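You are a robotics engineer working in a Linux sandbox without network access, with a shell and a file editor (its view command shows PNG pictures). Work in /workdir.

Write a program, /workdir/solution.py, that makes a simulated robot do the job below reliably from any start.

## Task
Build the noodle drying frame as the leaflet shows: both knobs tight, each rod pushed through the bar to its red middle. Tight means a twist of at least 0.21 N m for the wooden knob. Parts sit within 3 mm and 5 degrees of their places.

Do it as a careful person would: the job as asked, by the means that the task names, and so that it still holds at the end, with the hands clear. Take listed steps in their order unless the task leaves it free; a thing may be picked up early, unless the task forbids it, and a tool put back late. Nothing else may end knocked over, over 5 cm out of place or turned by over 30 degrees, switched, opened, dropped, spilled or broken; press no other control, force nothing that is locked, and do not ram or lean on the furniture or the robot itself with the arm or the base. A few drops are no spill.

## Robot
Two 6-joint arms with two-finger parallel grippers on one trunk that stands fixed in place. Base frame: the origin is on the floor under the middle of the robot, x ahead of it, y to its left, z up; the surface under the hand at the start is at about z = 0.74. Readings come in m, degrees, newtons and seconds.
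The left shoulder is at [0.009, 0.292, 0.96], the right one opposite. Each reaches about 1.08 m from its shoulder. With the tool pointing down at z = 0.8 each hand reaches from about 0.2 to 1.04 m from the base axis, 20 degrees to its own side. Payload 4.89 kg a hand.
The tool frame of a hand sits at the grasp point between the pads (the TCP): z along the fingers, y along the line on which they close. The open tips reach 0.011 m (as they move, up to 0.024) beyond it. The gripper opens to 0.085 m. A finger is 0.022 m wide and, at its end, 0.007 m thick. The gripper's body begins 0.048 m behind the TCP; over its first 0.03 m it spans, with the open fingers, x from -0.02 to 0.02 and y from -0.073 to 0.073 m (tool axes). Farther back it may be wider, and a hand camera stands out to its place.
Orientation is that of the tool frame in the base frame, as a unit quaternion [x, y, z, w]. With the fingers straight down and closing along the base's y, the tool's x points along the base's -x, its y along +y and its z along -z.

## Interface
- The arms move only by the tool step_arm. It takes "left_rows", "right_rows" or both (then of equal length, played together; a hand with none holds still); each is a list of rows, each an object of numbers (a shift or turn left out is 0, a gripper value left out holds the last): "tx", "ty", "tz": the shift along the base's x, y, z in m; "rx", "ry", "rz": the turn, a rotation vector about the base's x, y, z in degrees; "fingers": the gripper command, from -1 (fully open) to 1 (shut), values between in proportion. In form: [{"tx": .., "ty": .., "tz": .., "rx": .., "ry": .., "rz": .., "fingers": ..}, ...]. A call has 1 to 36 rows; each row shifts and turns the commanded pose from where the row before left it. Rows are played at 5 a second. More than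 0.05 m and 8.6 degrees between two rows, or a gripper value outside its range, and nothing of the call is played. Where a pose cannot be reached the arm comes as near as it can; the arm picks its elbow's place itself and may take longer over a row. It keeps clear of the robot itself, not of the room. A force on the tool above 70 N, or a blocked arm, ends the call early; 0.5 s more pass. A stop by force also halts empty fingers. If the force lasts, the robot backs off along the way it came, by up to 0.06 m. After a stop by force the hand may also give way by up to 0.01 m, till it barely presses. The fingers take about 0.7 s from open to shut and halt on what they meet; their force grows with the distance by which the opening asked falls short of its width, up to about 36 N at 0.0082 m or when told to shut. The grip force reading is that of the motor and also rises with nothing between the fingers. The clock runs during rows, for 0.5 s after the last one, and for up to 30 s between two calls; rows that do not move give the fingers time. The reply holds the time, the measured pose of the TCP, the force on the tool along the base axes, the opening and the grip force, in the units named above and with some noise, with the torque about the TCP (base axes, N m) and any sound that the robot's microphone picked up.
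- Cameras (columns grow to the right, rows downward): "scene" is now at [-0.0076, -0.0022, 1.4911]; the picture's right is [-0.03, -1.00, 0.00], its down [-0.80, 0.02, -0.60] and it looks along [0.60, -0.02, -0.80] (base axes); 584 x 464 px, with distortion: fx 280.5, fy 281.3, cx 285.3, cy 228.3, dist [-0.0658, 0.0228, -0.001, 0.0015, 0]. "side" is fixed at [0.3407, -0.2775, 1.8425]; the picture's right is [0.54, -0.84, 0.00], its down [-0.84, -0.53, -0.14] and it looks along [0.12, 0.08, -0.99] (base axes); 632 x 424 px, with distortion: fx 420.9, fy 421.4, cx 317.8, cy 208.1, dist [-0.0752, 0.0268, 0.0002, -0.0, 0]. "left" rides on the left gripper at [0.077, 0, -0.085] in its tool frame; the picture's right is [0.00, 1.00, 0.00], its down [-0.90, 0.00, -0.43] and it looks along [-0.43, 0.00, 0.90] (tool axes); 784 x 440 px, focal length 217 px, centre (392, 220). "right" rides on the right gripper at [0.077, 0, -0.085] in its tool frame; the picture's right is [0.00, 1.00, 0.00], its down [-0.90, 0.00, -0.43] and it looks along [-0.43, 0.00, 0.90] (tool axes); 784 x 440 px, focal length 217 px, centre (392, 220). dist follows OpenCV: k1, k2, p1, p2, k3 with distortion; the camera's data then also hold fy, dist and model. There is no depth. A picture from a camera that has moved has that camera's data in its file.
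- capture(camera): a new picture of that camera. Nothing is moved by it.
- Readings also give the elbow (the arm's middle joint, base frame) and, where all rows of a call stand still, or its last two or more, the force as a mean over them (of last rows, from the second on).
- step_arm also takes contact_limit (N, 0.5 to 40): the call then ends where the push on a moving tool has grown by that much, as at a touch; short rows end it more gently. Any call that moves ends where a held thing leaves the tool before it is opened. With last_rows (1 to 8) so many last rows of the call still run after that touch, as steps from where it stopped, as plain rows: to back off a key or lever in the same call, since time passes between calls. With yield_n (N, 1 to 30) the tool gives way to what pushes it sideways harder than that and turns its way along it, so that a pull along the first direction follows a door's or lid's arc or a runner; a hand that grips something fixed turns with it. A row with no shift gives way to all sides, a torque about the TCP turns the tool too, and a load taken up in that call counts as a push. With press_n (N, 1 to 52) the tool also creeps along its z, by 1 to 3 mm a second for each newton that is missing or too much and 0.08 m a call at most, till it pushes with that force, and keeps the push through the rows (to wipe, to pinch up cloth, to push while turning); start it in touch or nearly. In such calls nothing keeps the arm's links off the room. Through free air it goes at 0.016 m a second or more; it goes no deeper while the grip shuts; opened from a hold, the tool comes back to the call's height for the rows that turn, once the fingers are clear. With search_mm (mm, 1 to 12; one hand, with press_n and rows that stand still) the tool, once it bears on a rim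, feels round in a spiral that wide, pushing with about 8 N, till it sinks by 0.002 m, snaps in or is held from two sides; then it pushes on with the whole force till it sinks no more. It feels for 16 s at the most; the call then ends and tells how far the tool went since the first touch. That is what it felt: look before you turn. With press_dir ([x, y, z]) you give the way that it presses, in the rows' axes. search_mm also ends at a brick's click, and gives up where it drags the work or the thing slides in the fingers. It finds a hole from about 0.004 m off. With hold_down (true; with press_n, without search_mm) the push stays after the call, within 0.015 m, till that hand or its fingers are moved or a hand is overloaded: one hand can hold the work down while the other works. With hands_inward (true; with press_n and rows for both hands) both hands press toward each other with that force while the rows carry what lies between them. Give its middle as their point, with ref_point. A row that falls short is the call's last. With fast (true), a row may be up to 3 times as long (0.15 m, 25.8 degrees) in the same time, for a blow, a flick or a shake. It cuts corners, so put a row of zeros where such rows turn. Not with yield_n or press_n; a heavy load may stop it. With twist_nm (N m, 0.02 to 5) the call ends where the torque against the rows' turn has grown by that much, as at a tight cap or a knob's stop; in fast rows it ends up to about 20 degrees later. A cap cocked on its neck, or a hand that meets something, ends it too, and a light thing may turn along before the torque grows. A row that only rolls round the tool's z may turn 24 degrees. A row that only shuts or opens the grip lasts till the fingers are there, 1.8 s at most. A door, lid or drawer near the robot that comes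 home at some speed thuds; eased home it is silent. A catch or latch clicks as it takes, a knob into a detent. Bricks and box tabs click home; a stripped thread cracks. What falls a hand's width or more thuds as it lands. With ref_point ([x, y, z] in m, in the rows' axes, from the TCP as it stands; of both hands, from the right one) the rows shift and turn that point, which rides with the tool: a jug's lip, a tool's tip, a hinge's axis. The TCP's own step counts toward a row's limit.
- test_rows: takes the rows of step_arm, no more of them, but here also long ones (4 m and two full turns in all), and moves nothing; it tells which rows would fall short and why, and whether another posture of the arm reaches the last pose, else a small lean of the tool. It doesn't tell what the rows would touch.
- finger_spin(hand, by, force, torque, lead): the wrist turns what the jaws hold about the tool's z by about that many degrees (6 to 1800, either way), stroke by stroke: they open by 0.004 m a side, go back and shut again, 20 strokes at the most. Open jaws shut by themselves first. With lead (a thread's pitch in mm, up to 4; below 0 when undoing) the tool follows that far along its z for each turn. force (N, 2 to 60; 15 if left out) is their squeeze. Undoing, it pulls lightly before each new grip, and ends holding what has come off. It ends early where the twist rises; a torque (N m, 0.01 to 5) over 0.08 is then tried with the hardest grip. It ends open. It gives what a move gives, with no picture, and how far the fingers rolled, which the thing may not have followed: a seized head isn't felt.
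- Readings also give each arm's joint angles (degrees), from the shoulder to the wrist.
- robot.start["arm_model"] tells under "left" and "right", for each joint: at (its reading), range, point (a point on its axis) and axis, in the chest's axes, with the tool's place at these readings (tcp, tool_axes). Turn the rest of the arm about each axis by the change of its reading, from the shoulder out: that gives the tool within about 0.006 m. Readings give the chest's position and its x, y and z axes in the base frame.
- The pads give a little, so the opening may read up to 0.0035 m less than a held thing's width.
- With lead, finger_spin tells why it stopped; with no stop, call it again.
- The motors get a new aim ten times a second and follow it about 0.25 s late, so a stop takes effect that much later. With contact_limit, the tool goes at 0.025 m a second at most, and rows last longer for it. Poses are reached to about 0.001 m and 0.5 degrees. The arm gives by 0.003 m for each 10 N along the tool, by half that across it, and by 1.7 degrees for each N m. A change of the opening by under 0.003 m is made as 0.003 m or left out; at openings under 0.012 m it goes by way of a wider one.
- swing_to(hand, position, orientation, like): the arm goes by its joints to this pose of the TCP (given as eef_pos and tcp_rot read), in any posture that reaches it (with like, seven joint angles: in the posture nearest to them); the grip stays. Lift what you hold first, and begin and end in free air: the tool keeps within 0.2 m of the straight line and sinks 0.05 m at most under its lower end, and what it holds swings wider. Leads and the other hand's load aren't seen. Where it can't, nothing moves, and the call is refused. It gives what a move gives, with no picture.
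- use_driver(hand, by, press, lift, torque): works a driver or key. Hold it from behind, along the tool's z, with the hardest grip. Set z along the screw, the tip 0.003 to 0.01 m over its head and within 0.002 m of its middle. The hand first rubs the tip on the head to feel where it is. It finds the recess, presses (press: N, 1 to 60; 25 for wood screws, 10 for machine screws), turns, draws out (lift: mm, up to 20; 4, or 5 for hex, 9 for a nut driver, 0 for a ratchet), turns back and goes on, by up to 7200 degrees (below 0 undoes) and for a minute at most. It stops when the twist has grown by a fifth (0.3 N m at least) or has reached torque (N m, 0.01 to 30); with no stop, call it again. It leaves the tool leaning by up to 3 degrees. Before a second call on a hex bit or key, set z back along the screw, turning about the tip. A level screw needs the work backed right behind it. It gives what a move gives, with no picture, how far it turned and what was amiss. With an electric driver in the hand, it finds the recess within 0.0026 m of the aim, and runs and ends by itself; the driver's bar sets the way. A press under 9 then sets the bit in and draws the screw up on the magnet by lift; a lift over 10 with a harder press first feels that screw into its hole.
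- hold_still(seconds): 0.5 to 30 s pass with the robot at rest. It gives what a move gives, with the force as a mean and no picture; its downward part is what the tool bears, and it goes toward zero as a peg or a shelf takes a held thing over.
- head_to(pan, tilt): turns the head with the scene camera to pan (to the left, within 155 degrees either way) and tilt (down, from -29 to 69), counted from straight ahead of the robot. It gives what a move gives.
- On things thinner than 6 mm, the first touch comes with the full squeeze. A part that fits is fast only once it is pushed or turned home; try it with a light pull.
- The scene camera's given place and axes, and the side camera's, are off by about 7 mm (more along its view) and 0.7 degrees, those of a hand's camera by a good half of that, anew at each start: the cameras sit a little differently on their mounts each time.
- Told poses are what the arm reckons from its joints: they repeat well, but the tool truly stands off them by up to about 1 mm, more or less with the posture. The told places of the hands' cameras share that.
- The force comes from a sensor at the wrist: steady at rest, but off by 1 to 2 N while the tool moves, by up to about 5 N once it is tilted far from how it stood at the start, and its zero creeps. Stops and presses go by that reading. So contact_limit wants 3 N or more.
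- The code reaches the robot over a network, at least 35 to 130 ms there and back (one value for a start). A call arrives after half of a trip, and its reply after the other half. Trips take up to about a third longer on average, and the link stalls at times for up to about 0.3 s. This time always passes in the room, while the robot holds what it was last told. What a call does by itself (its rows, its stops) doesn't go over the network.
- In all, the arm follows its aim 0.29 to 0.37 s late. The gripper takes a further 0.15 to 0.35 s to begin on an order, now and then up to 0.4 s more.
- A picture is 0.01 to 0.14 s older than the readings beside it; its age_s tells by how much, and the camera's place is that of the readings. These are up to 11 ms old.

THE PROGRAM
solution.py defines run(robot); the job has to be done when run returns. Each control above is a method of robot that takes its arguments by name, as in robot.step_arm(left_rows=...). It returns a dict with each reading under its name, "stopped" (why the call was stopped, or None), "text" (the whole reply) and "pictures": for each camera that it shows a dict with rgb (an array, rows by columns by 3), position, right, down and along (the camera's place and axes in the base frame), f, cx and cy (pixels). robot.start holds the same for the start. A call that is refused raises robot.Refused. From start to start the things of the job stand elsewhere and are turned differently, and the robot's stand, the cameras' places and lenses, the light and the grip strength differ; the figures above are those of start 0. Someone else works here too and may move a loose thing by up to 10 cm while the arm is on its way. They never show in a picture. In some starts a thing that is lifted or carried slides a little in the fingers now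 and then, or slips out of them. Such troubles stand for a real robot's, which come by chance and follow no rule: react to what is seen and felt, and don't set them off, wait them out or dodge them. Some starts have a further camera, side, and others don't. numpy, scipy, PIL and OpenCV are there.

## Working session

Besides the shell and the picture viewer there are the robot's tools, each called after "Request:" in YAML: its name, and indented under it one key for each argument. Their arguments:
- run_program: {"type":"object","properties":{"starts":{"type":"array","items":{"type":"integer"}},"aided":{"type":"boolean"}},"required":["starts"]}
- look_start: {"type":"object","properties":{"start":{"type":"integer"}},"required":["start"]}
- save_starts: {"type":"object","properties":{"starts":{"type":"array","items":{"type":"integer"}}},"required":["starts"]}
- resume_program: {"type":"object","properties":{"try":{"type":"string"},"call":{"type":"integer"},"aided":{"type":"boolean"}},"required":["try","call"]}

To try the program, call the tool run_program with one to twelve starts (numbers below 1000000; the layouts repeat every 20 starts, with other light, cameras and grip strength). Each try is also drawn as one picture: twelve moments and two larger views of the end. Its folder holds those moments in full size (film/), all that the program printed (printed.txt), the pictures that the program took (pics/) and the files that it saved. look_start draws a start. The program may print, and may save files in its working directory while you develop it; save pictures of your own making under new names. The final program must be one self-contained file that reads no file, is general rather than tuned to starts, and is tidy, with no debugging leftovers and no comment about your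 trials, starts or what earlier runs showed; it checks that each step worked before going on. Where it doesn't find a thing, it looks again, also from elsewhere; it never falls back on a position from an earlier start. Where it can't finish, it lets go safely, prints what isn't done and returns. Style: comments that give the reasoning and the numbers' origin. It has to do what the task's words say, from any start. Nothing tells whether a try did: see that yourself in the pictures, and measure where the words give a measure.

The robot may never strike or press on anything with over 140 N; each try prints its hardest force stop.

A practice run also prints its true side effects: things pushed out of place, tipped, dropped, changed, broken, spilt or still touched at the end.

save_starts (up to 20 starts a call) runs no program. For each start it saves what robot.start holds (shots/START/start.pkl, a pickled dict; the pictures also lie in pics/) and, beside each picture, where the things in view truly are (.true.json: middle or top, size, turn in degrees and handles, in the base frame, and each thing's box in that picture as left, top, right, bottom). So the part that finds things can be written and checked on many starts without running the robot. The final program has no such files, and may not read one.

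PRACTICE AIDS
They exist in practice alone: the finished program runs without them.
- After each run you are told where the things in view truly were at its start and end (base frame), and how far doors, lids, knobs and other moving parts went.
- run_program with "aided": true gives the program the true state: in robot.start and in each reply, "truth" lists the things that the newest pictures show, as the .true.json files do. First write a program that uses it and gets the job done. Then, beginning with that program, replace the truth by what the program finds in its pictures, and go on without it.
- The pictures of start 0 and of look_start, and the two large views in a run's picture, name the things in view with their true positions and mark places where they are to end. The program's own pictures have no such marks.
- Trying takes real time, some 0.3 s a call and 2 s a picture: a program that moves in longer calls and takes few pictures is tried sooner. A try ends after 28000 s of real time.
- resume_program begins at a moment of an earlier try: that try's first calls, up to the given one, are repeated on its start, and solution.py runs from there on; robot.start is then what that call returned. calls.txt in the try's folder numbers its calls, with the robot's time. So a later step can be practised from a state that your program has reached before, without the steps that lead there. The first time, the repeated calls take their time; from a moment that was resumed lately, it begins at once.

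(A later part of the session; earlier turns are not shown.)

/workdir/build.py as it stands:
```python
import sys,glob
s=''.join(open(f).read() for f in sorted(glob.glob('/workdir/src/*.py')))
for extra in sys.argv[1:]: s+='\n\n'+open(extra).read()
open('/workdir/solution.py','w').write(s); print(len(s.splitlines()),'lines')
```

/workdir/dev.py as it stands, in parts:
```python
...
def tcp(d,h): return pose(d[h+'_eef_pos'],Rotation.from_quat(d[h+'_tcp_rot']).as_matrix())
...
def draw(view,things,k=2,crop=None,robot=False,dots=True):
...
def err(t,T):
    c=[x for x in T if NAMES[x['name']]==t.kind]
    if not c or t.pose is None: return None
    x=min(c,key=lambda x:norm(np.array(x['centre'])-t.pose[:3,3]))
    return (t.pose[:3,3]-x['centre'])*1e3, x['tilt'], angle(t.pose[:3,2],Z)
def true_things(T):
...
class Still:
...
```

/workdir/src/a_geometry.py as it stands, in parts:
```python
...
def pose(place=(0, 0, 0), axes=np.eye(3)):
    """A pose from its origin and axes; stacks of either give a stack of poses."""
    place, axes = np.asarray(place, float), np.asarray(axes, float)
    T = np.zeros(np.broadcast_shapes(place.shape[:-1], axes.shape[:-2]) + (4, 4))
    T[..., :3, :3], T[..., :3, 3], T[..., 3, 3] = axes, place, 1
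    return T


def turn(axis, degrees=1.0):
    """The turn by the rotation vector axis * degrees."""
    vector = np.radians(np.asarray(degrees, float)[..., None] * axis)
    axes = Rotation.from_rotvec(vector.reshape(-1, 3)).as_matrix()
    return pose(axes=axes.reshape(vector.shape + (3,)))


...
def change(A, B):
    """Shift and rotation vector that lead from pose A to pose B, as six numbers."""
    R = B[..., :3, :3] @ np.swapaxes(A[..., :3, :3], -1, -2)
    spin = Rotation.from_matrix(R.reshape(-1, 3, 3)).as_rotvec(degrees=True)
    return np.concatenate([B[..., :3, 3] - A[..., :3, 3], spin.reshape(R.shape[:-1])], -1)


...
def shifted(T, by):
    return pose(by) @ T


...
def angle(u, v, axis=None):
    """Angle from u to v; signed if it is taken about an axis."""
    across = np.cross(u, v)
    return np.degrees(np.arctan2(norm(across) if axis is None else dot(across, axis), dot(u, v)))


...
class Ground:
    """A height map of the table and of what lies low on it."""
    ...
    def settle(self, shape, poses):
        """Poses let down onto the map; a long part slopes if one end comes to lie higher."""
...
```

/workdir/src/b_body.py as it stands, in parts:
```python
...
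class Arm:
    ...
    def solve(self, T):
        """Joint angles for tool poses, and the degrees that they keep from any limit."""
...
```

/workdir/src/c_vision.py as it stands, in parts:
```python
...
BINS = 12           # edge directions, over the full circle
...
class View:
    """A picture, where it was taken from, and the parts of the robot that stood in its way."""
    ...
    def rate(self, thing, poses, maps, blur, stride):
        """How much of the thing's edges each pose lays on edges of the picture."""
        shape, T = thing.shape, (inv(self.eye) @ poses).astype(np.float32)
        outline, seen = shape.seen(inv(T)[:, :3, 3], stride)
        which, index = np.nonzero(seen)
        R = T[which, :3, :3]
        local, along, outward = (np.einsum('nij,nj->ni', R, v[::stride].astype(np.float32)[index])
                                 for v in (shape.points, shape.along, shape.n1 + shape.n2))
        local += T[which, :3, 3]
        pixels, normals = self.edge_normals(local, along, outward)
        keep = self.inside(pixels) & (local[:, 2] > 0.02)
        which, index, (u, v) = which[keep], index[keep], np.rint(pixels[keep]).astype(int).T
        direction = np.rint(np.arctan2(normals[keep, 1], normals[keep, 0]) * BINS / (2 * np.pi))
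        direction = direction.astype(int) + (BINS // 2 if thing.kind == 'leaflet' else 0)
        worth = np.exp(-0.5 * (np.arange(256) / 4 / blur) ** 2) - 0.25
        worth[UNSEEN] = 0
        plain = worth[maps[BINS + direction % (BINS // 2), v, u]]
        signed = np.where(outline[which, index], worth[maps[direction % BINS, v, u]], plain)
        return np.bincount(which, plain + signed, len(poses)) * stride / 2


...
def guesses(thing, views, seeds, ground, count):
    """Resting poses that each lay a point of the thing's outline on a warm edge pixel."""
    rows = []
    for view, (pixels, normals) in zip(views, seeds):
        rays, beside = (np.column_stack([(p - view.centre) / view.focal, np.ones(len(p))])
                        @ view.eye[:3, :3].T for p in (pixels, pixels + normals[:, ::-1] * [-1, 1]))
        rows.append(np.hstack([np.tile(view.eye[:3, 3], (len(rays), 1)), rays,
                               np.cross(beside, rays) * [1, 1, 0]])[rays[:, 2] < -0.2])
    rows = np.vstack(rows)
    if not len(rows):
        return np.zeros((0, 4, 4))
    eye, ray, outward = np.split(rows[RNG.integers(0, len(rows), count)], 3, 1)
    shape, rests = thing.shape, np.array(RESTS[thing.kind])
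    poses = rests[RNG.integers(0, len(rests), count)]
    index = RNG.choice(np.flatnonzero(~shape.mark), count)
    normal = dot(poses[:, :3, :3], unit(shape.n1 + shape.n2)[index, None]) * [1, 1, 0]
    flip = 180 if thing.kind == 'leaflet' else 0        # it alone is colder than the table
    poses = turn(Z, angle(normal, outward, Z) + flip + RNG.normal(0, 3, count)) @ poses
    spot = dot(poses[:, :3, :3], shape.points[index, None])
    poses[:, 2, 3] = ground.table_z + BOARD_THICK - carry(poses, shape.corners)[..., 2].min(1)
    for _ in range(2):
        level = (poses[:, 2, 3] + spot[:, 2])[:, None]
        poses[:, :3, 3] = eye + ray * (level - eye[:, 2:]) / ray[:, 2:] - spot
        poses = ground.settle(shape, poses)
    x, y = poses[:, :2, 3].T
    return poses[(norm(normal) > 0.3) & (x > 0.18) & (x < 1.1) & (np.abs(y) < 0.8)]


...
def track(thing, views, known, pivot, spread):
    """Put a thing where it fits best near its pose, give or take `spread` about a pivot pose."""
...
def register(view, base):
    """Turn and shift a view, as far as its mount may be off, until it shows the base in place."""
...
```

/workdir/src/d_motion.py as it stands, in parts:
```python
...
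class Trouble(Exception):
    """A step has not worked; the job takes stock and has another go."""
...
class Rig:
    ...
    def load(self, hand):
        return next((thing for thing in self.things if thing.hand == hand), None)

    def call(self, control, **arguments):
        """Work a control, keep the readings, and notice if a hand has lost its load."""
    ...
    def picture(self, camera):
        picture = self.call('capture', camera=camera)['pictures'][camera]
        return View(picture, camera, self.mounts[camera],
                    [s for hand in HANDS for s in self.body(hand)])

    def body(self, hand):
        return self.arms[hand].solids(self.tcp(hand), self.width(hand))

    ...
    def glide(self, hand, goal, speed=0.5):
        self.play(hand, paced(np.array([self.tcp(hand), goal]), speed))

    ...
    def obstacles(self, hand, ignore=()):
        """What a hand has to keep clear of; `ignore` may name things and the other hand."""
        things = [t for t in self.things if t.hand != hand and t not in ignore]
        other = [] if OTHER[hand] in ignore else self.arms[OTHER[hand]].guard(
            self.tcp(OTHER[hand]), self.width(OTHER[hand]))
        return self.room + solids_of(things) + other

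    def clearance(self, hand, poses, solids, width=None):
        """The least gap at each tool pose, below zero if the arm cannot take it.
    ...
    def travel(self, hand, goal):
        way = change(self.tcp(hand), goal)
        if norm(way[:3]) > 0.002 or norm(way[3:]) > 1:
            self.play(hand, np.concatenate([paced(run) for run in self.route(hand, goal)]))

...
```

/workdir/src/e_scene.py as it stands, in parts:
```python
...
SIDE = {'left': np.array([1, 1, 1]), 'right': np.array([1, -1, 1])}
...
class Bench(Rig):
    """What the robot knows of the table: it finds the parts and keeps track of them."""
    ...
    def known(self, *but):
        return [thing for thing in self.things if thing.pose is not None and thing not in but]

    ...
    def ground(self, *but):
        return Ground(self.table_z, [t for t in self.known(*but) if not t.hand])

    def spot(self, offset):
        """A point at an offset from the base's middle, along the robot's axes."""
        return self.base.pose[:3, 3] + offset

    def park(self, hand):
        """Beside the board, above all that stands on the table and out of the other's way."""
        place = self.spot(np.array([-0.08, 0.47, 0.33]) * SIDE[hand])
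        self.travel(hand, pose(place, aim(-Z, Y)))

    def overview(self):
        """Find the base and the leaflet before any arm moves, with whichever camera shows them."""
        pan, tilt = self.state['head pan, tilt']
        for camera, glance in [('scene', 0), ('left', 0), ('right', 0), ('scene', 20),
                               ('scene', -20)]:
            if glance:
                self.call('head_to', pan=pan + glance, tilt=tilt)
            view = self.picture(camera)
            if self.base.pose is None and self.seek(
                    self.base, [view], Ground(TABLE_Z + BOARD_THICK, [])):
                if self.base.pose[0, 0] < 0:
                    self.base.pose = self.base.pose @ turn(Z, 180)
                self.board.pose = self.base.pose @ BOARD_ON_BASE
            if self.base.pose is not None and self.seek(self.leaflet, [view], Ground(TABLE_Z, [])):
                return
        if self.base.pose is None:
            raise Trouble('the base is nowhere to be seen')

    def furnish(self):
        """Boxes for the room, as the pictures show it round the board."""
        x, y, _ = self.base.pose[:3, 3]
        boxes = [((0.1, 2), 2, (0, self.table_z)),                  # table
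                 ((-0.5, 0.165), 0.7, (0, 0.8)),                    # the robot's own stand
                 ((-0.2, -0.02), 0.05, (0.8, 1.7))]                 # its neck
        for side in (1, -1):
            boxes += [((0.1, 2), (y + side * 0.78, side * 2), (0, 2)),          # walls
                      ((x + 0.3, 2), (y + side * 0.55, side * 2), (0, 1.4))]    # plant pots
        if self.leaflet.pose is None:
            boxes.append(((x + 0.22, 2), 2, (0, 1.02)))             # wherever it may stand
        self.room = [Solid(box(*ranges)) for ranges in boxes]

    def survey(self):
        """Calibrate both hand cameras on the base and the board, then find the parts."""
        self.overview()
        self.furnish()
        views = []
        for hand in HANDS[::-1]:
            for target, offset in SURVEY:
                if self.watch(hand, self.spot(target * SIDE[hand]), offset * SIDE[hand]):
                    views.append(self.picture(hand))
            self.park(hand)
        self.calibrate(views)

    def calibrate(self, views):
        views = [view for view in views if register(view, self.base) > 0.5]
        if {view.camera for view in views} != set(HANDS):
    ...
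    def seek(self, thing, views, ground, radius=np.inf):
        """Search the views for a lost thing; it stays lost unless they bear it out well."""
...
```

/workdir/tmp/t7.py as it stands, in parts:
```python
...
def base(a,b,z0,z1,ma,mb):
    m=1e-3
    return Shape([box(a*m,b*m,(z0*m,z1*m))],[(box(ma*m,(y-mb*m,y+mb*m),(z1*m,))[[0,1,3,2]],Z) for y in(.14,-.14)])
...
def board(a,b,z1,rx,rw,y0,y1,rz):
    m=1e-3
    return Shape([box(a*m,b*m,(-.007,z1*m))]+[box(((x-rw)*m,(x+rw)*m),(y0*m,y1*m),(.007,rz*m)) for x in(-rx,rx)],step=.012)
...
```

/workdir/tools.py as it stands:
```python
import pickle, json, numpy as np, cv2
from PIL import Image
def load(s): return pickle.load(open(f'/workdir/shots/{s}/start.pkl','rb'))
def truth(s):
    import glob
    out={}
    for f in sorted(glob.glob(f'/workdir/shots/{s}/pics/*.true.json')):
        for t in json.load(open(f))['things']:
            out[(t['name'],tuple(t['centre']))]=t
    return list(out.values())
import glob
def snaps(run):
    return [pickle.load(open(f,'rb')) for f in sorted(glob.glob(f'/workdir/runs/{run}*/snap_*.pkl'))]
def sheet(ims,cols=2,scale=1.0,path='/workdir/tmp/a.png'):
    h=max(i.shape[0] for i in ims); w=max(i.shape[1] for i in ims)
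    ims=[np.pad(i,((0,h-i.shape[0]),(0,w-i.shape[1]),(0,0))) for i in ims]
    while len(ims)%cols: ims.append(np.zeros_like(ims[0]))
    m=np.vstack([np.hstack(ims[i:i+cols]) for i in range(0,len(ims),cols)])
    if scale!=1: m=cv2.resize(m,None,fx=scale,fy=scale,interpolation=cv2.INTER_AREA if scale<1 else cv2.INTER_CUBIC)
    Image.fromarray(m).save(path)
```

View /workdir/tmp/a.png

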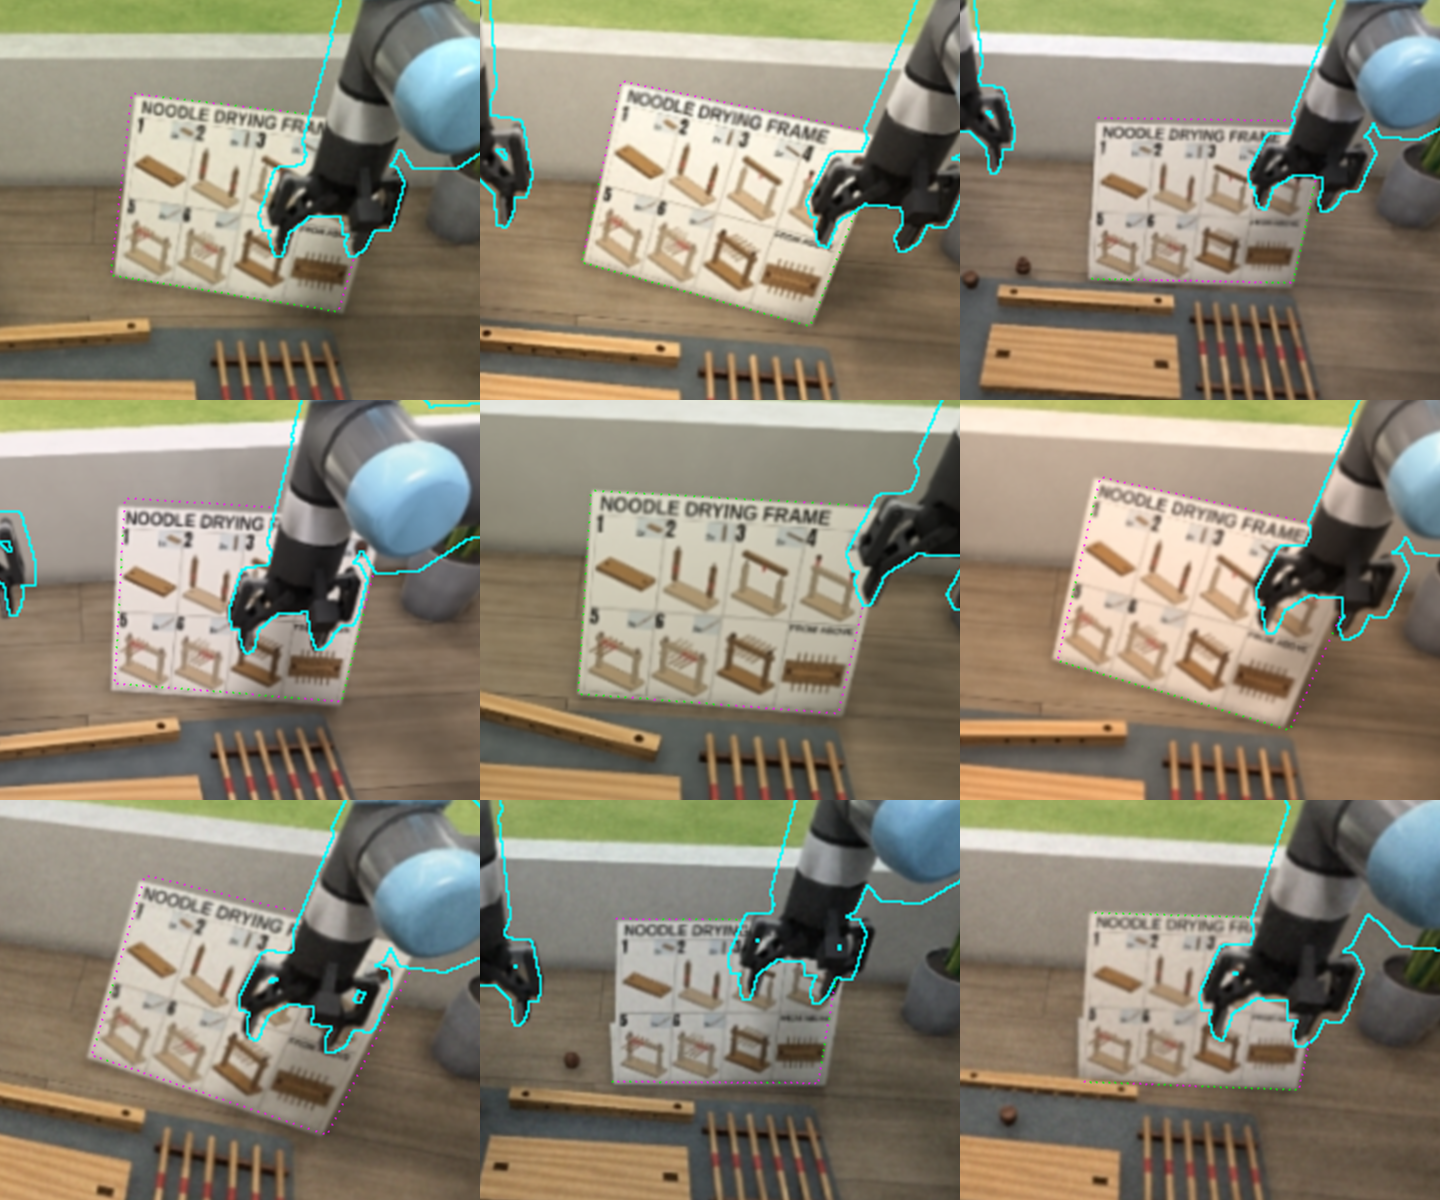

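```bash
cd /workdir && python3 - <<'E'
p='src/c_vision.py'; s=open(p).read()
s=s.replace("""        direction = direction.astype(int) + (BINS // 2 if thing.kind == 'leaflet' else 0)
""","""        direction = direction.astype(int)
""")
s=s.replace("""        signed = np.where(outline[which, index], worth[maps[direction % BINS, v, u]], plain)
""","""        wooden = outline[which, index] & (thing.kind != 'leaflet')
        signed = np.where(wooden, worth[maps[direction % BINS, v, u]], plain)
""")
s=s.replace("""    flip = 180 if thing.kind == 'leaflet' else 0        # it alone is colder than the table
    poses = turn(Z, angle(normal, outward, Z) + flip + RNG.normal(0, 3, count)) @ poses
""","""    poses = turn(Z, angle(normal, outward, Z) + RNG.normal(0, 3, count)) @ poses
""")
s=s.replace('''on a warm edge pixel."""
    rows = []
''','''on a warm edge pixel."""
    if thing.kind == 'leaflet':     # no wood, but it stands at the back and faces the robot
        places = RNG.uniform([0.6, -0.7, 0], [1.1, 0.7, 0], (count, 3))
        return ground.settle(thing.shape, pose(places) @ turn(Z, RNG.normal(0, 15, count)))
    rows = []
''')
open(p,'w').write(s)
p='src/e_scene.py'; s=open(p).read()
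old=s[s.index("    def overview(self):"):s.index("    def furnish(self):")]
new='''    def find_base(self):
        """Find the base before any arm moves, with whichever camera shows it."""
        pan, tilt = self.state['head pan, tilt']
        for camera, glance in [('scene', 0), ('left', 0), ('right', 0), ('scene', 20),
                               ('scene', -20)]:
            if glance:
                self.call('head_to', pan=pan + glance, tilt=tilt)
            if self.seek(self.base, [self.picture(camera)], Ground(TABLE_Z + BOARD_THICK, [])):
                self.base.pose = self.base.pose @ turn(Z, 0 if self.base.pose[0, 0] > 0 else 180)
                return
        raise Trouble('the base is nowhere to be seen')

'''
s=s.replace(old,new)
s=s.replace("""        self.overview()
        self.furnish()
        views = []
""","""        self.find_base()
        self.furnish()
        for hand in HANDS:
            self.glide(hand, shifted(self.tcp(hand), max(1.1 - self.tcp(hand)[2, 3], 0) * Z))
        views = []
""")
s=s.replace("""        self.calibrate(views)

    def calibrate(self, views):
""","""        self.calibrate(views, self.picture('scene'))

    def calibrate(self, views, overview):
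""")
s=s.replace("""        self.furnish()
        if self.leaflet.pose is not None:
            track(self.leaflet, views[::2], self.known(self.leaflet), self.leaflet.pose,
                  np.array([0.015, 0.015, 0.002, 0, 0, 3]))
""","""        register(overview, self.base)
        for _ in range(3):
            if self.leaflet.pose is None:
                self.seek(self.leaflet, [overview], Ground(self.table_z, []))
        self.furnish()
""")
open(p,'w').write(s)
E
cat > tmp/t9.py <<'E'
exec(open('/workdir/dev.py').read())
for s in range(20):
    st=load(s); T=truth(s); b=Bench(Still(st)); t0=time.time(); b.find_base(); b.board.pose=b.base.pose@BOARD_ON_BASE; b.seek(b.leaflet,[b.picture('scene')],Ground(.74,[]))
    e=err(b.leaflet,T) if any('leaflet' in t['name'] for t in T) else None
    print(s,err(b.base,T)[0].round(0),'%.2f'%b.base.match,'leaflet %.2f %d %d'%(b.leaflet.match,b.leaflet.shown,b.leaflet.mark),e and e[0].round(0),None if b.leaflet.pose is None else (angle(X,b.leaflet.pose[:3,0],Z).round(0),[t['yaw']+90 for t in T if 'leaflet' in t['name']]),'%.1fs'%(time.time()-t0))
E
python3 tmp/t9.py
cat > tmp/dev_survey.py <<'E'
import pickle, time
class Recorder:
    def __init__(s,robot):
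        s.robot=robot; s.start=robot.start; s.Refused=robot.Refused; s.n=0
        s.f=open('log.pkl','wb'); pickle.dump(('start',{},robot.start),s.f)
    def __getattr__(s,name):
        def f(**k):
            r=getattr(s.robot,name)(**k); s.n+=1; pickle.dump((name,k,r),s.f); s.f.flush(); return r
        return f
def run(robot):
    t0=time.time(); b=Bench(Recorder(robot)); b.calibrate=lambda *a:None
    b.survey(); print(time.time()-t0, time.time(), t0)
E
python3 build.py tmp/dev_survey.py
```

```text
0 [-5. 14. -1.] 0.98 leaflet 1.00 95 83 [-13.  15.  -2.] (np.float64(12.0), [13.0]) 1.3s
1 [-8.  4. -1.] 0.98 leaflet 0.98 83 97 [-8.  7. -2.] (np.float64(5.0), [6.0]) 1.0s
2 [-1. -9.  2.] 0.97 leaflet 0.96 82 61 [ 10. -22.   0.] (np.float64(2.0), [2.0]) 1.2s
3 [-10.  -2.  -1.] 0.84 leaflet 0.61 88 61 None None 1.0s
4 [-4. -7. -1.] 0.99 leaflet 0.68 65 41 None None 1.1s
5 [-6. -2. -1.] 0.98 leaflet 1.00 72 73 [-6.  1. -1.] (np.float64(7.0), [7.0]) 1.0s
6 [-3.  5. -2.] 0.98 leaflet 0.99 104 89 None (np.float64(16.0), []) 1.1s
7 [ 4. -2. -3.] 0.99 leaflet 0.53 111 47 None None 1.0s
8 [ 1.  3. -2.] 0.95 leaflet 0.97 82 69 [-11.   1.  -2.] (np.float64(0.0), [2.0]) 1.1s
9 [-1.  3. -2.] 0.95 leaflet 0.42 71 39 None None 1.0s
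10 [-17.   4.   0.] 1.00 leaflet 0.76 100 52 [-19.   9.  -1.] (np.float64(-7.0), [-10.0]) 1.2s
11 [-7.  2.  3.] 0.98 leaflet 0.83 107 67 [-5. -3. -0.] (np.float64(-5.0), [-2.0]) 1.0s
12 [ 1. -4. -3.] 0.98 leaflet 1.00 73 62 [-10.  -2.  -2.] (np.float64(18.0), [19.0]) 1.0s
13 [-7. -7.  1.] 0.96 leaflet 0.99 80 60 [ -3. -13.  -0.] (np.float64(1.0), [1.0]) 1.0s
14 [10. -7.  2.] 0.97 leaflet 0.80 50 37 [  3. -12.  -0.] (np.float64(0.0), [0.0]) 1.0s
15 [ 4.  6. -1.] 0.94 leaflet 0.45 84 33 None None 1.1s
16 [4. 3. 2.] 1.00 leaflet 0.35 69 24 None None 1.6s
17 [-10.  -9.   2.] 0.98 leaflet 1.00 70 73 [ -5. -12.  -0.] (np.float64(4.0), [4.0]) 1.0s
18 [-7. -9.  1.] 0.97 leaflet 0.79 41 44 [-45.  -6.  -1.] (np.float64(4.0), [-3.0]) 1.1s
19 [3. 3. 1.] 0.95 leaflet 1.00 66 78 [ 4.  3. -1.] (np.float64(3.0), [4.0]) 1.0s
1143 lines
```

Request:
run_program:
  starts: [12,17,6,19]
  aided: true

```text
start 12: the program crashed; ended at 38 s after 16 calls; force stops 0; side effects: none; picture: runs/008_start12/film.png
truly, at the start (base frame, m): frame post middle [0.439, 0.41, 0.766], turned -90.0 degrees; frame post middle [0.439, 0.335, 0.766], turned -90.0 degrees; holed bar middle [0.589, 0.028, 0.768], turned -100.0 degrees; drying rod middle [0.45, -0.168, 0.771], turned -90.0 degrees; drying rod middle [0.45, -0.203, 0.771], turned -90.0 degrees; drying rod middle [0.45, -0.238, 0.771], turned -90.0 degrees; drying rod middle [0.45, -0.273, 0.771], turned -90.0 degrees; drying rod middle [0.45, -0.308, 0.771], turned -90.0 degrees; drying rod middle [0.45, -0.343, 0.771], turned -90.0 degrees; wooden knob middle [0.299, 0.228, 0.769], turned -7.0 degrees; wooden knob middle [0.293, 0.132, 0.769], turned 89.0 degrees; noodle drying frame leaflet middle [0.808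, -0.227, 0.873], turned -71.0 degrees; frame base middle [0.405, 0.05, 0.767], turned -90.0 degrees; noodle frame board middle [0.45, 0.05, 0.755], turned -90.0 degrees
truly, at the end (base frame, m): frame post middle [0.439, 0.41, 0.766], turned -90.0 degrees; frame post middle [0.439, 0.335, 0.766], turned -90.0 degrees; holed bar middle [0.589, 0.028, 0.768], turned -100.0 degrees; drying rod middle [0.45, -0.168, 0.771], turned -90.0 degrees; drying rod middle [0.45, -0.203, 0.771], turned -90.0 degrees; drying rod middle [0.45, -0.238, 0.771], turned -90.0 degrees; drying rod middle [0.45, -0.273, 0.771], turned -90.0 degrees; drying rod middle [0.45, -0.308, 0.771], turned -90.0 degrees; drying rod middle [0.45, -0.343, 0.771], turned -90.0 degrees; wooden knob middle [0.299, 0.228, 0.769], turned -7.0 degrees; wooden knob middle [0.293, 0.132, 0.769], turned 89.0 degrees; frame base middle [0.405, 0.05, 0.767], turned -90.0 degrees; noodle frame board middle [0.45, 0.05, 0.755], turned -90.0 degrees
Traceback (most recent call last):
  File "solution.py", line 1143, in run
    b.survey(); print(time.time()-t0, time.time(), t0)
    ~~~~~~~~^^
  File "solution.py", line 1096, in survey
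    self.park(hand)
    ~~~~~~~~~^^^^^^
  File "solution.py", line 1058, in park
    self.travel(hand, pose(place, aim(-Z, Y)))
    ~~~~~~~~~~~^^^^^^^^^^^^^^^^^^^^^^^^^^^^^^^
  File "solution.py", line 985, in travel
    self.play(hand, np.concatenate([paced(run) for run in self.route(hand, goal)]))
                                                          ~~~~~~~~~~^^^^^^^^^^^^
  File "solution.py", line 980, in route
    raise Trouble(f'no clear way for the {hand} arm')
<run_path>.Trouble: no clear way for the left arm

start 17: the program ran to its end; ended at 43 s after 18 calls; force stops 0; side effects: none; picture: runs/008_start17/film.png
truly, at the start (base frame, m): frame post middle [0.539, 0.41, 0.766], turned -90.0 degrees; frame post middle [0.539, 0.335, 0.766], turned -90.0 degrees; holed bar middle [0.666, 0.033, 0.768], turned 88.0 degrees; drying rod middle [0.55, -0.168, 0.771], turned -90.0 degrees; drying rod middle [0.55, -0.203, 0.771], turned -90.0 degrees; drying rod middle [0.55, -0.238, 0.771], turned -90.0 degrees; drying rod middle [0.55, -0.273, 0.771], turned -90.0 degrees; drying rod middle [0.55, -0.308, 0.771], turned -90.0 degrees; drying rod middle [0.55, -0.343, 0.771], turned -90.0 degrees; wooden knob middle [0.8, 0.099, 0.755], turned -83.0 degrees; wooden knob middle [0.646, 0.27, 0.769], turned 16.0 degrees; frame base middle [0.505, 0.05, 0.767], turned -90.0 degrees; noodle drying frame leaflet middle [0.857, -0.192, 0.873], turned -86.0 degrees; noodle frame board middle [0.55, 0.05, 0.755], turned -90.0 degrees
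truly, at the end (base frame, m): frame post middle [0.539, 0.41, 0.766], turned -90.0 degrees; frame post middle [0.539, 0.335, 0.766], turned -90.0 degrees; holed bar middle [0.666, 0.033, 0.768], turned 88.0 degrees; drying rod middle [0.55, -0.168, 0.771], turned -90.0 degrees; drying rod middle [0.55, -0.203, 0.771], turned -90.0 degrees; drying rod middle [0.55, -0.238, 0.771], turned -90.0 degrees; drying rod middle [0.55, -0.273, 0.771], turned -90.0 degrees; drying rod middle [0.55, -0.308, 0.771], turned -90.0 degrees; drying rod middle [0.55, -0.343, 0.771], turned -90.0 degrees; wooden knob middle [0.8, 0.099, 0.755], turned -83.0 degrees; wooden knob middle [0.646, 0.27, 0.769], turned 16.0 degrees
34.343695402145386 1798831068.6488464 1798831034.3051484

start 6: the program ran to its end; ended at 40 s after 18 calls; force stops 0; side effects: none; picture: runs/008_start6/film.png
truly, at the start (base frame, m): frame post middle [0.489, 0.31, 0.766], turned -90.0 degrees; frame post middle [0.489, 0.235, 0.766], turned -90.0 degrees; holed bar middle [0.624, -0.072, 0.768], turned -79.0 degrees; drying rod middle [0.5, -0.268, 0.771], turned -90.0 degrees; drying rod middle [0.5, -0.303, 0.771], turned -90.0 degrees; drying rod middle [0.5, -0.338, 0.771], turned -90.0 degrees; drying rod middle [0.5, -0.373, 0.771], turned -90.0 degrees; drying rod middle [0.5, -0.408, 0.771], turned -90.0 degrees; drying rod middle [0.5, -0.443, 0.771], turned -90.0 degrees; wooden knob middle [0.427, 0.384, 0.756], turned 130.0 degrees; wooden knob middle [0.348, -0.026, 0.769], turned -61.0 degrees; frame base middle [0.455, -0.05, 0.767], turned -90.0 degrees; noodle frame board middle [0.5, -0.05, 0.755], turned -90.0 degrees
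truly, at the end (base frame, m): frame post middle [0.489, 0.31, 0.766], turned -90.0 degrees; frame post middle [0.489, 0.235, 0.766], turned -90.0 degrees; holed bar middle [0.624, -0.072, 0.768], turned -79.0 degrees; drying rod middle [0.5, -0.268, 0.771], turned -90.0 degrees; drying rod middle [0.5, -0.303, 0.771], turned -90.0 degrees; drying rod middle [0.5, -0.338, 0.771], turned -90.0 degrees; drying rod middle [0.5, -0.373, 0.771], turned -90.0 degrees; drying rod middle [0.5, -0.408, 0.771], turned -90.0 degrees; drying rod middle [0.5, -0.443, 0.771], turned -90.0 degrees; wooden knob middle [0.427, 0.384, 0.756], turned 130.0 degrees; wooden knob middle [0.348, -0.026, 0.769], turned -61.0 degrees
32.355196952819824 1798831067.6514256 1798831035.296227

start 19: the program ran to its end; ended at 41 s after 18 calls; force stops 0; side effects: none; picture: runs/008_start19/film.png
truly, at the start (base frame, m): frame post middle [0.539, 0.46, 0.766], turned -90.0 degrees; frame post middle [0.539, 0.385, 0.766], turned -90.0 degrees; holed bar middle [0.728, 0.068, 0.754], turned -90.0 degrees; drying rod middle [0.55, -0.118, 0.771], turned -90.0 degrees; drying rod middle [0.55, -0.153, 0.771], turned -90.0 degrees; drying rod middle [0.55, -0.188, 0.771], turned -90.0 degrees; drying rod middle [0.55, -0.223, 0.771], turned -90.0 degrees; drying rod middle [0.55, -0.258, 0.771], turned -90.0 degrees; drying rod middle [0.55, -0.293, 0.771], turned -90.0 degrees; wooden knob middle [0.632, 0.127, 0.769], turned 17.0 degrees; wooden knob middle [0.657, 0.291, 0.769], turned 59.0 degrees; frame base middle [0.505, 0.1, 0.767], turned -90.0 degrees; noodle frame board middle [0.55, 0.1, 0.755], turned -90.0 degrees; noodle drying frame leaflet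 middle [0.878, -0.196, 0.873], turned -86.0 degrees
truly, at the end (base frame, m): frame post middle [0.539, 0.46, 0.766], turned -90.0 degrees; frame post middle [0.539, 0.385, 0.766], turned -90.0 degrees; holed bar middle [0.728, 0.068, 0.754], turned -90.0 degrees; drying rod middle [0.55, -0.118, 0.771], turned -90.0 degrees; drying rod middle [0.55, -0.153, 0.771], turned -90.0 degrees; drying rod middle [0.55, -0.188, 0.771], turned -90.0 degrees; drying rod middle [0.55, -0.223, 0.771], turned -90.0 degrees; drying rod middle [0.55, -0.258, 0.771], turned -90.0 degrees; drying rod middle [0.55, -0.293, 0.771], turned -90.0 degrees; wooden knob middle [0.632, 0.127, 0.769], turned 17.0 degrees; wooden knob middle [0.657, 0.291, 0.769], turned 59.0 degrees
32.807520627975464 1798831067.8538525 1798831035.0463288
```

```bash
cd /workdir && cat >> dev.py <<'E'
class Done(Exception): pass
def readlog(run):
    f=open(glob.glob(f'/workdir/runs/{run}*/log.pkl')[0],'rb'); out=[]
    while True:
        try: out.append(pickle.load(f))
        except EOFError: return out
def logviews(L,b):
    V=[]
    for name,k,r in L[1:]:
        b.state.update(r)
        if name=='capture':
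            c=k['camera']; V.append(View(r['pictures'][c],c,b.mounts[c],[s for h in HANDS for s in b.body(h)]))
    return V
def fake_base(b,T):
    b.base.pose=[t for t in true_things(T) if t.kind=='base'][0].pose
E
cat > tmp/t11.py <<'E'
exec(open('/workdir/dev.py').read())
L=readlog('008_start12'); b=Bench(Still(L[0][2])); b.find_base(); b.furnish(); V=logviews(L,b)
h='left'; goal=pose(b.spot(np.array([-0.08, 0.47, 0.33])),aim(-Z,Y))
print(b.arms[h].solve(np.array([b.tcp(h),goal])), b.clearance(h,np.array([b.tcp(h),goal]),b.obstacles(h)))
for n,k,r in L[1:]: print(n,r['t'],r['left_eef_pos'],r['left_joint angles'],r['right_eef_pos'],r['right_joint angles'])
ims=[draw(v,[],1) for v in V[1:]]
sheet(ims,2)
E
python3 tmp/t11.py
```

```text
(array([[ -16.1457,  -10.3984,  124.6519,  111.9434,   80.2714, -107.0598],
       [ -48.1073,  -34.7438,  120.7408,   85.9975,   89.9972,  -48.0929]]), array([39.3481, 43.2592])) [ 0.03   -0.0097]Traceback (most recent call last):
  File "/workdir/tmp/t11.py", line 5, in <module>
    for n,k,r in L[1:]: print(n,r['t'],r['left_eef_pos'],r['left_joint angles'],r['right_eef_pos'],r['right_joint angles'])
                                ~^^^^^
KeyError: 't'
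```

View /workdir/tmp/a.png

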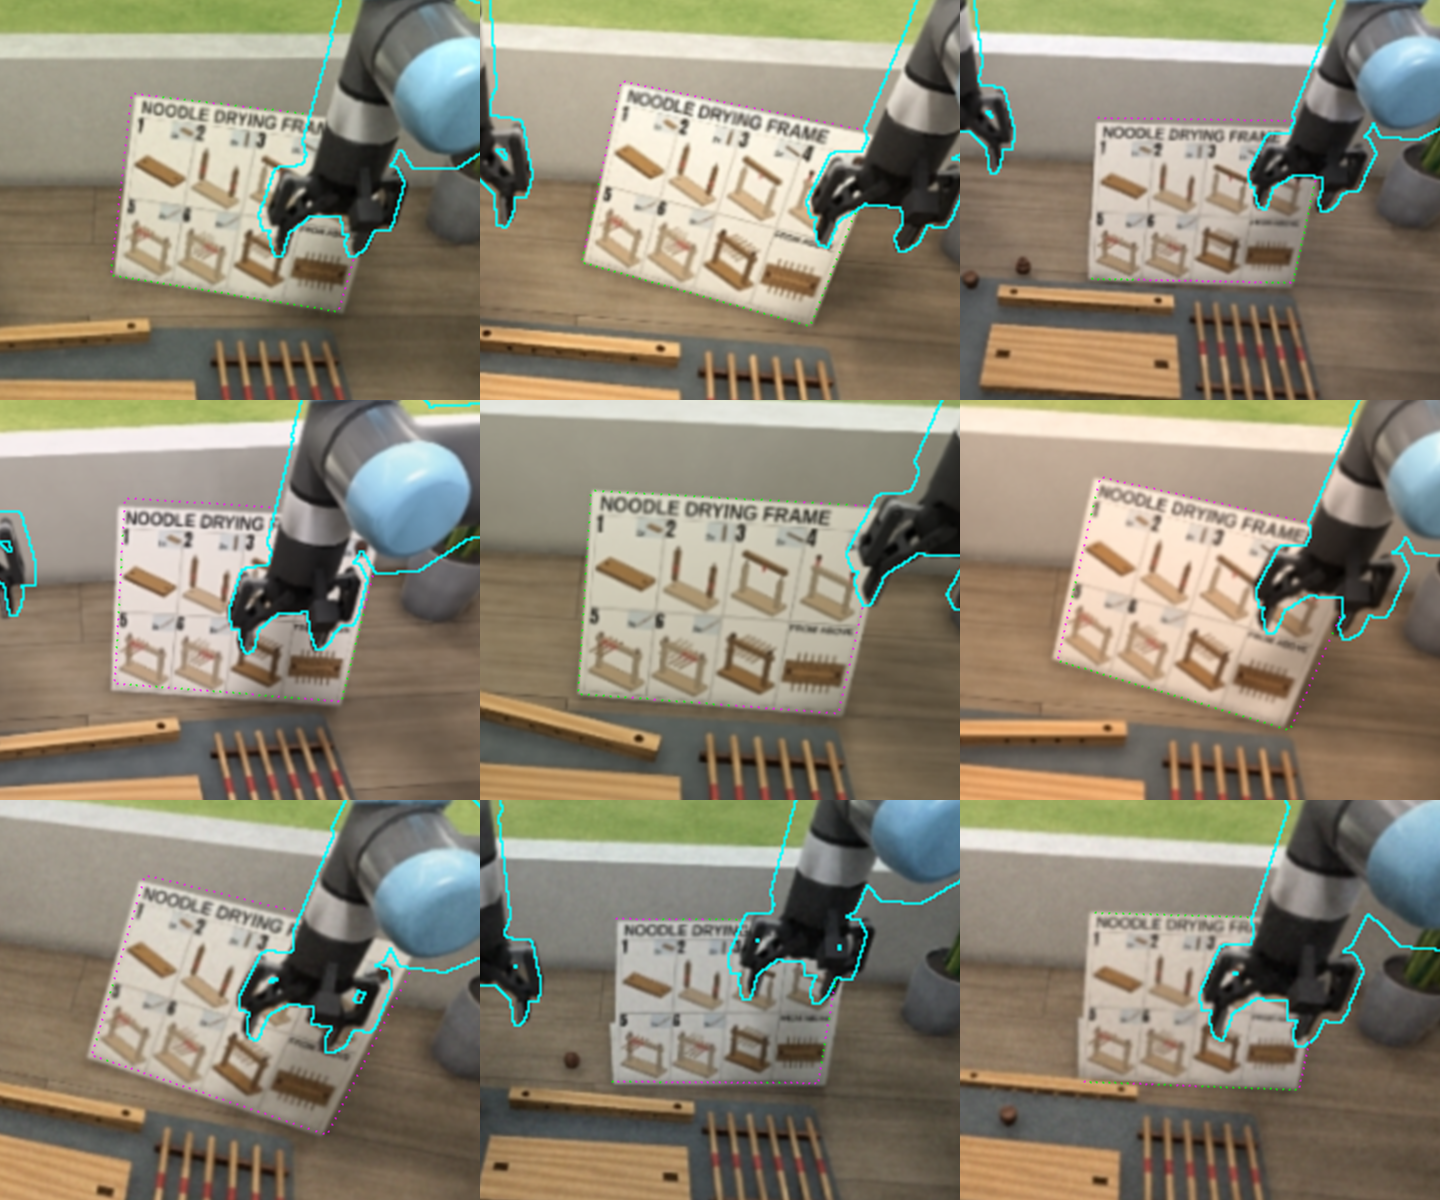

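```bash
cd /workdir && python3 - <<'E'
p='src/e_scene.py'; s=open(p).read()
s=s.replace("""        place = self.spot(np.array([-0.08, 0.47, 0.33]) * SIDE[hand])
        self.travel(hand, pose(place, aim(-Z, Y)))
""","""        self.travel(hand, pose([0.5, self.spot(0.47 * SIDE[hand])[1], 1.1], aim(-Z, Y)))
""")
open(p,'w').write(s)
E
cat > tmp/t11.py <<'E'
exec(open('/workdir/dev.py').read())
import cProfile
ims=[]
for s in (17,6,19):
    L=readlog(f'008_start{s}'); b=Bench(Still(L[0][2])); b.find_base(); b.furnish(); V=logviews(L,b); T=truth(s)
    t0=time.time(); b.calibrate(V[1:-1],V[-1]); print(s,'time',time.time()-t0)
    for m in b.mounts.values(): print(change(pose(),m.pose)*[1e3,1e3,1e3,1,1,1])
    for t in b.things:
        e=err(t,T); print('  ',t.kind,'%.2f %d %d'%(t.match,t.shown,t.mark),e and (e[0].round(1),e[1],round(float(e[2]),1)))
    if s==17: ims=[draw(v,b.things,1) for v in V[1:]]
sheet(ims,2)
E
python3 tmp/t11.py
```

```text
17 time 20.28059959411621
[ 1.6737 -0.3633  3.9464  0.3453  0.2067 -0.3489]
[ 0.122  -4.8195 -3.5666 -0.3151  0.0155 -0.2872]
[0. 0. 0. 0. 0. 0.]
   base 0.88 1658 212 (array([ 0.9, -0.2, -3. ]), 0, 0.3)
   board 0.86 935 0 (array([  1.1,   0.4, -11.3]), 0, 0.1)
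   leaflet 1.00 95 95 (array([ 5.1, -2.5, -4.3]), 0, 0.2)
   bar 0.84 1195 823 (array([ 1.8,  0.3, -3. ]), 0, 90.1)
   post 0.89 843 396 (array([-0.2,  0.3, -3.2]), 90, 89.9)
   post 0.83 719 288 (array([-0.3,  0.5, -3.3]), 90, 89.9)
   rod 0.96 506 255 (array([ 2.1,  0.2, -2.8]), 90, 90.2)
   rod 0.88 510 256 (array([ 1.8,  0.2, -2.7]), 90, 90.1)
   rod 0.86 505 229 (array([ 1.9,  0.4, -2.6]), 90, 89.8)
   rod 0.87 512 213 (array([ 1.7,  0.2, -2.8]), 90, 90.1)
   rod 0.95 499 181 (array([ 2. ,  0.1, -2.7]), 90, 89.8)
   rod 0.21 584 136 None
   knob 0.87 391 222 (array([ 0.3,  0.5, -2.4]), 0, 1.1)
   knob 0.90 327 207 (array([ 1.1,  0.9, -2.6]), 70, 70.8)
6 time 21.153072118759155
[ 0.7502  4.2277  3.5276 -0.1775  0.1405 -0.4021]
[ 0.2933  6.0269 -2.8893  0.2019 -0.0659  0.0553]
[0. 0. 0. 0. 0. 0.]
   base 0.92 1604 214 (array([ 0. , -0.3,  2. ]), 0, 0.1)
   board 0.87 740 0 (array([ 0.1, -0.2, -6.2]), 0, 0.0)
   leaflet 0.99 109 92 None
   bar 0.93 1405 842 (array([0.1, 0.3, 2.1]), 0, 90.0)
   post 0.85 624 325 (array([-0.8, -0.4,  2.2]), 90, 90.0)
   post 0.84 619 269 (array([-1. , -0.2,  2.3]), 90, 90.0)
   rod 0.85 479 249 (array([0.7, 0.1, 2.1]), 90, 90.0)
   rod 0.86 468 242 (array([0.8, 0.1, 2. ]), 90, 89.9)
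   rod 0.80 482 206 (array([0.6, 0.1, 2.1]), 90, 89.9)
   rod 0.91 393 185 (array([1. , 0.2, 2. ]), 90, 90.0)
   rod 0.88 455 181 (array([0.8, 0.3, 2.2]), 90, 90.0)
   rod 0.17 501 142 None
   knob 0.95 399 192 (array([-0.1, -0.5,  2.8]), 0, 0.6)
   knob 0.67 196 90 None
19 time 19.745418548583984
[-0.0118  1.5961 -9.6213  0.2028  0.1096  0.0004]
[-4.486  -2.1807 -0.22   -0.3485  0.086   0.1599]
[0. 0. 0. 0. 0. 0.]
   base 0.95 1710 210 (array([-0.1, -0.8, -1. ]), 0, 0.0)
   board 0.89 879 0 (array([-0.1, -0.3, -9.4]), 0, 0.0)
   leaflet 1.00 95 99 (array([ 2.2, -1.9, -2.6]), 0, 0.8)
   bar 0.17 1670 280 None
   post 0.91 825 429 (array([-1. , -0.7, -1.2]), 90, 90.0)
   post 0.91 719 331 (array([-1.1, -0.5, -1.2]), 90, 90.0)
   rod 0.90 445 220 (array([ 0.7, -0.2, -0.8]), 90, 90.0)
   rod 0.94 396 220 (array([ 0.6, -0.1, -0.8]), 90, 90.0)
   rod 0.94 409 215 (array([ 0.9, -0.2, -1. ]), 90, 90.0)
   rod 0.96 413 214 (array([ 0.9, -0.1, -1.1]), 90, 90.0)
   rod 0.95 387 200 (array([ 0.8, -0.1, -0.9]), 90, 90.0)
   rod 0.20 462 178 None
   knob 0.96 382 248 (array([-0.1, -0.4, -0.5]), 0, 1.3)
   knob 0.93 342 212 (array([-0.5, -0.4, -0.6]), 0, 0.6)
```

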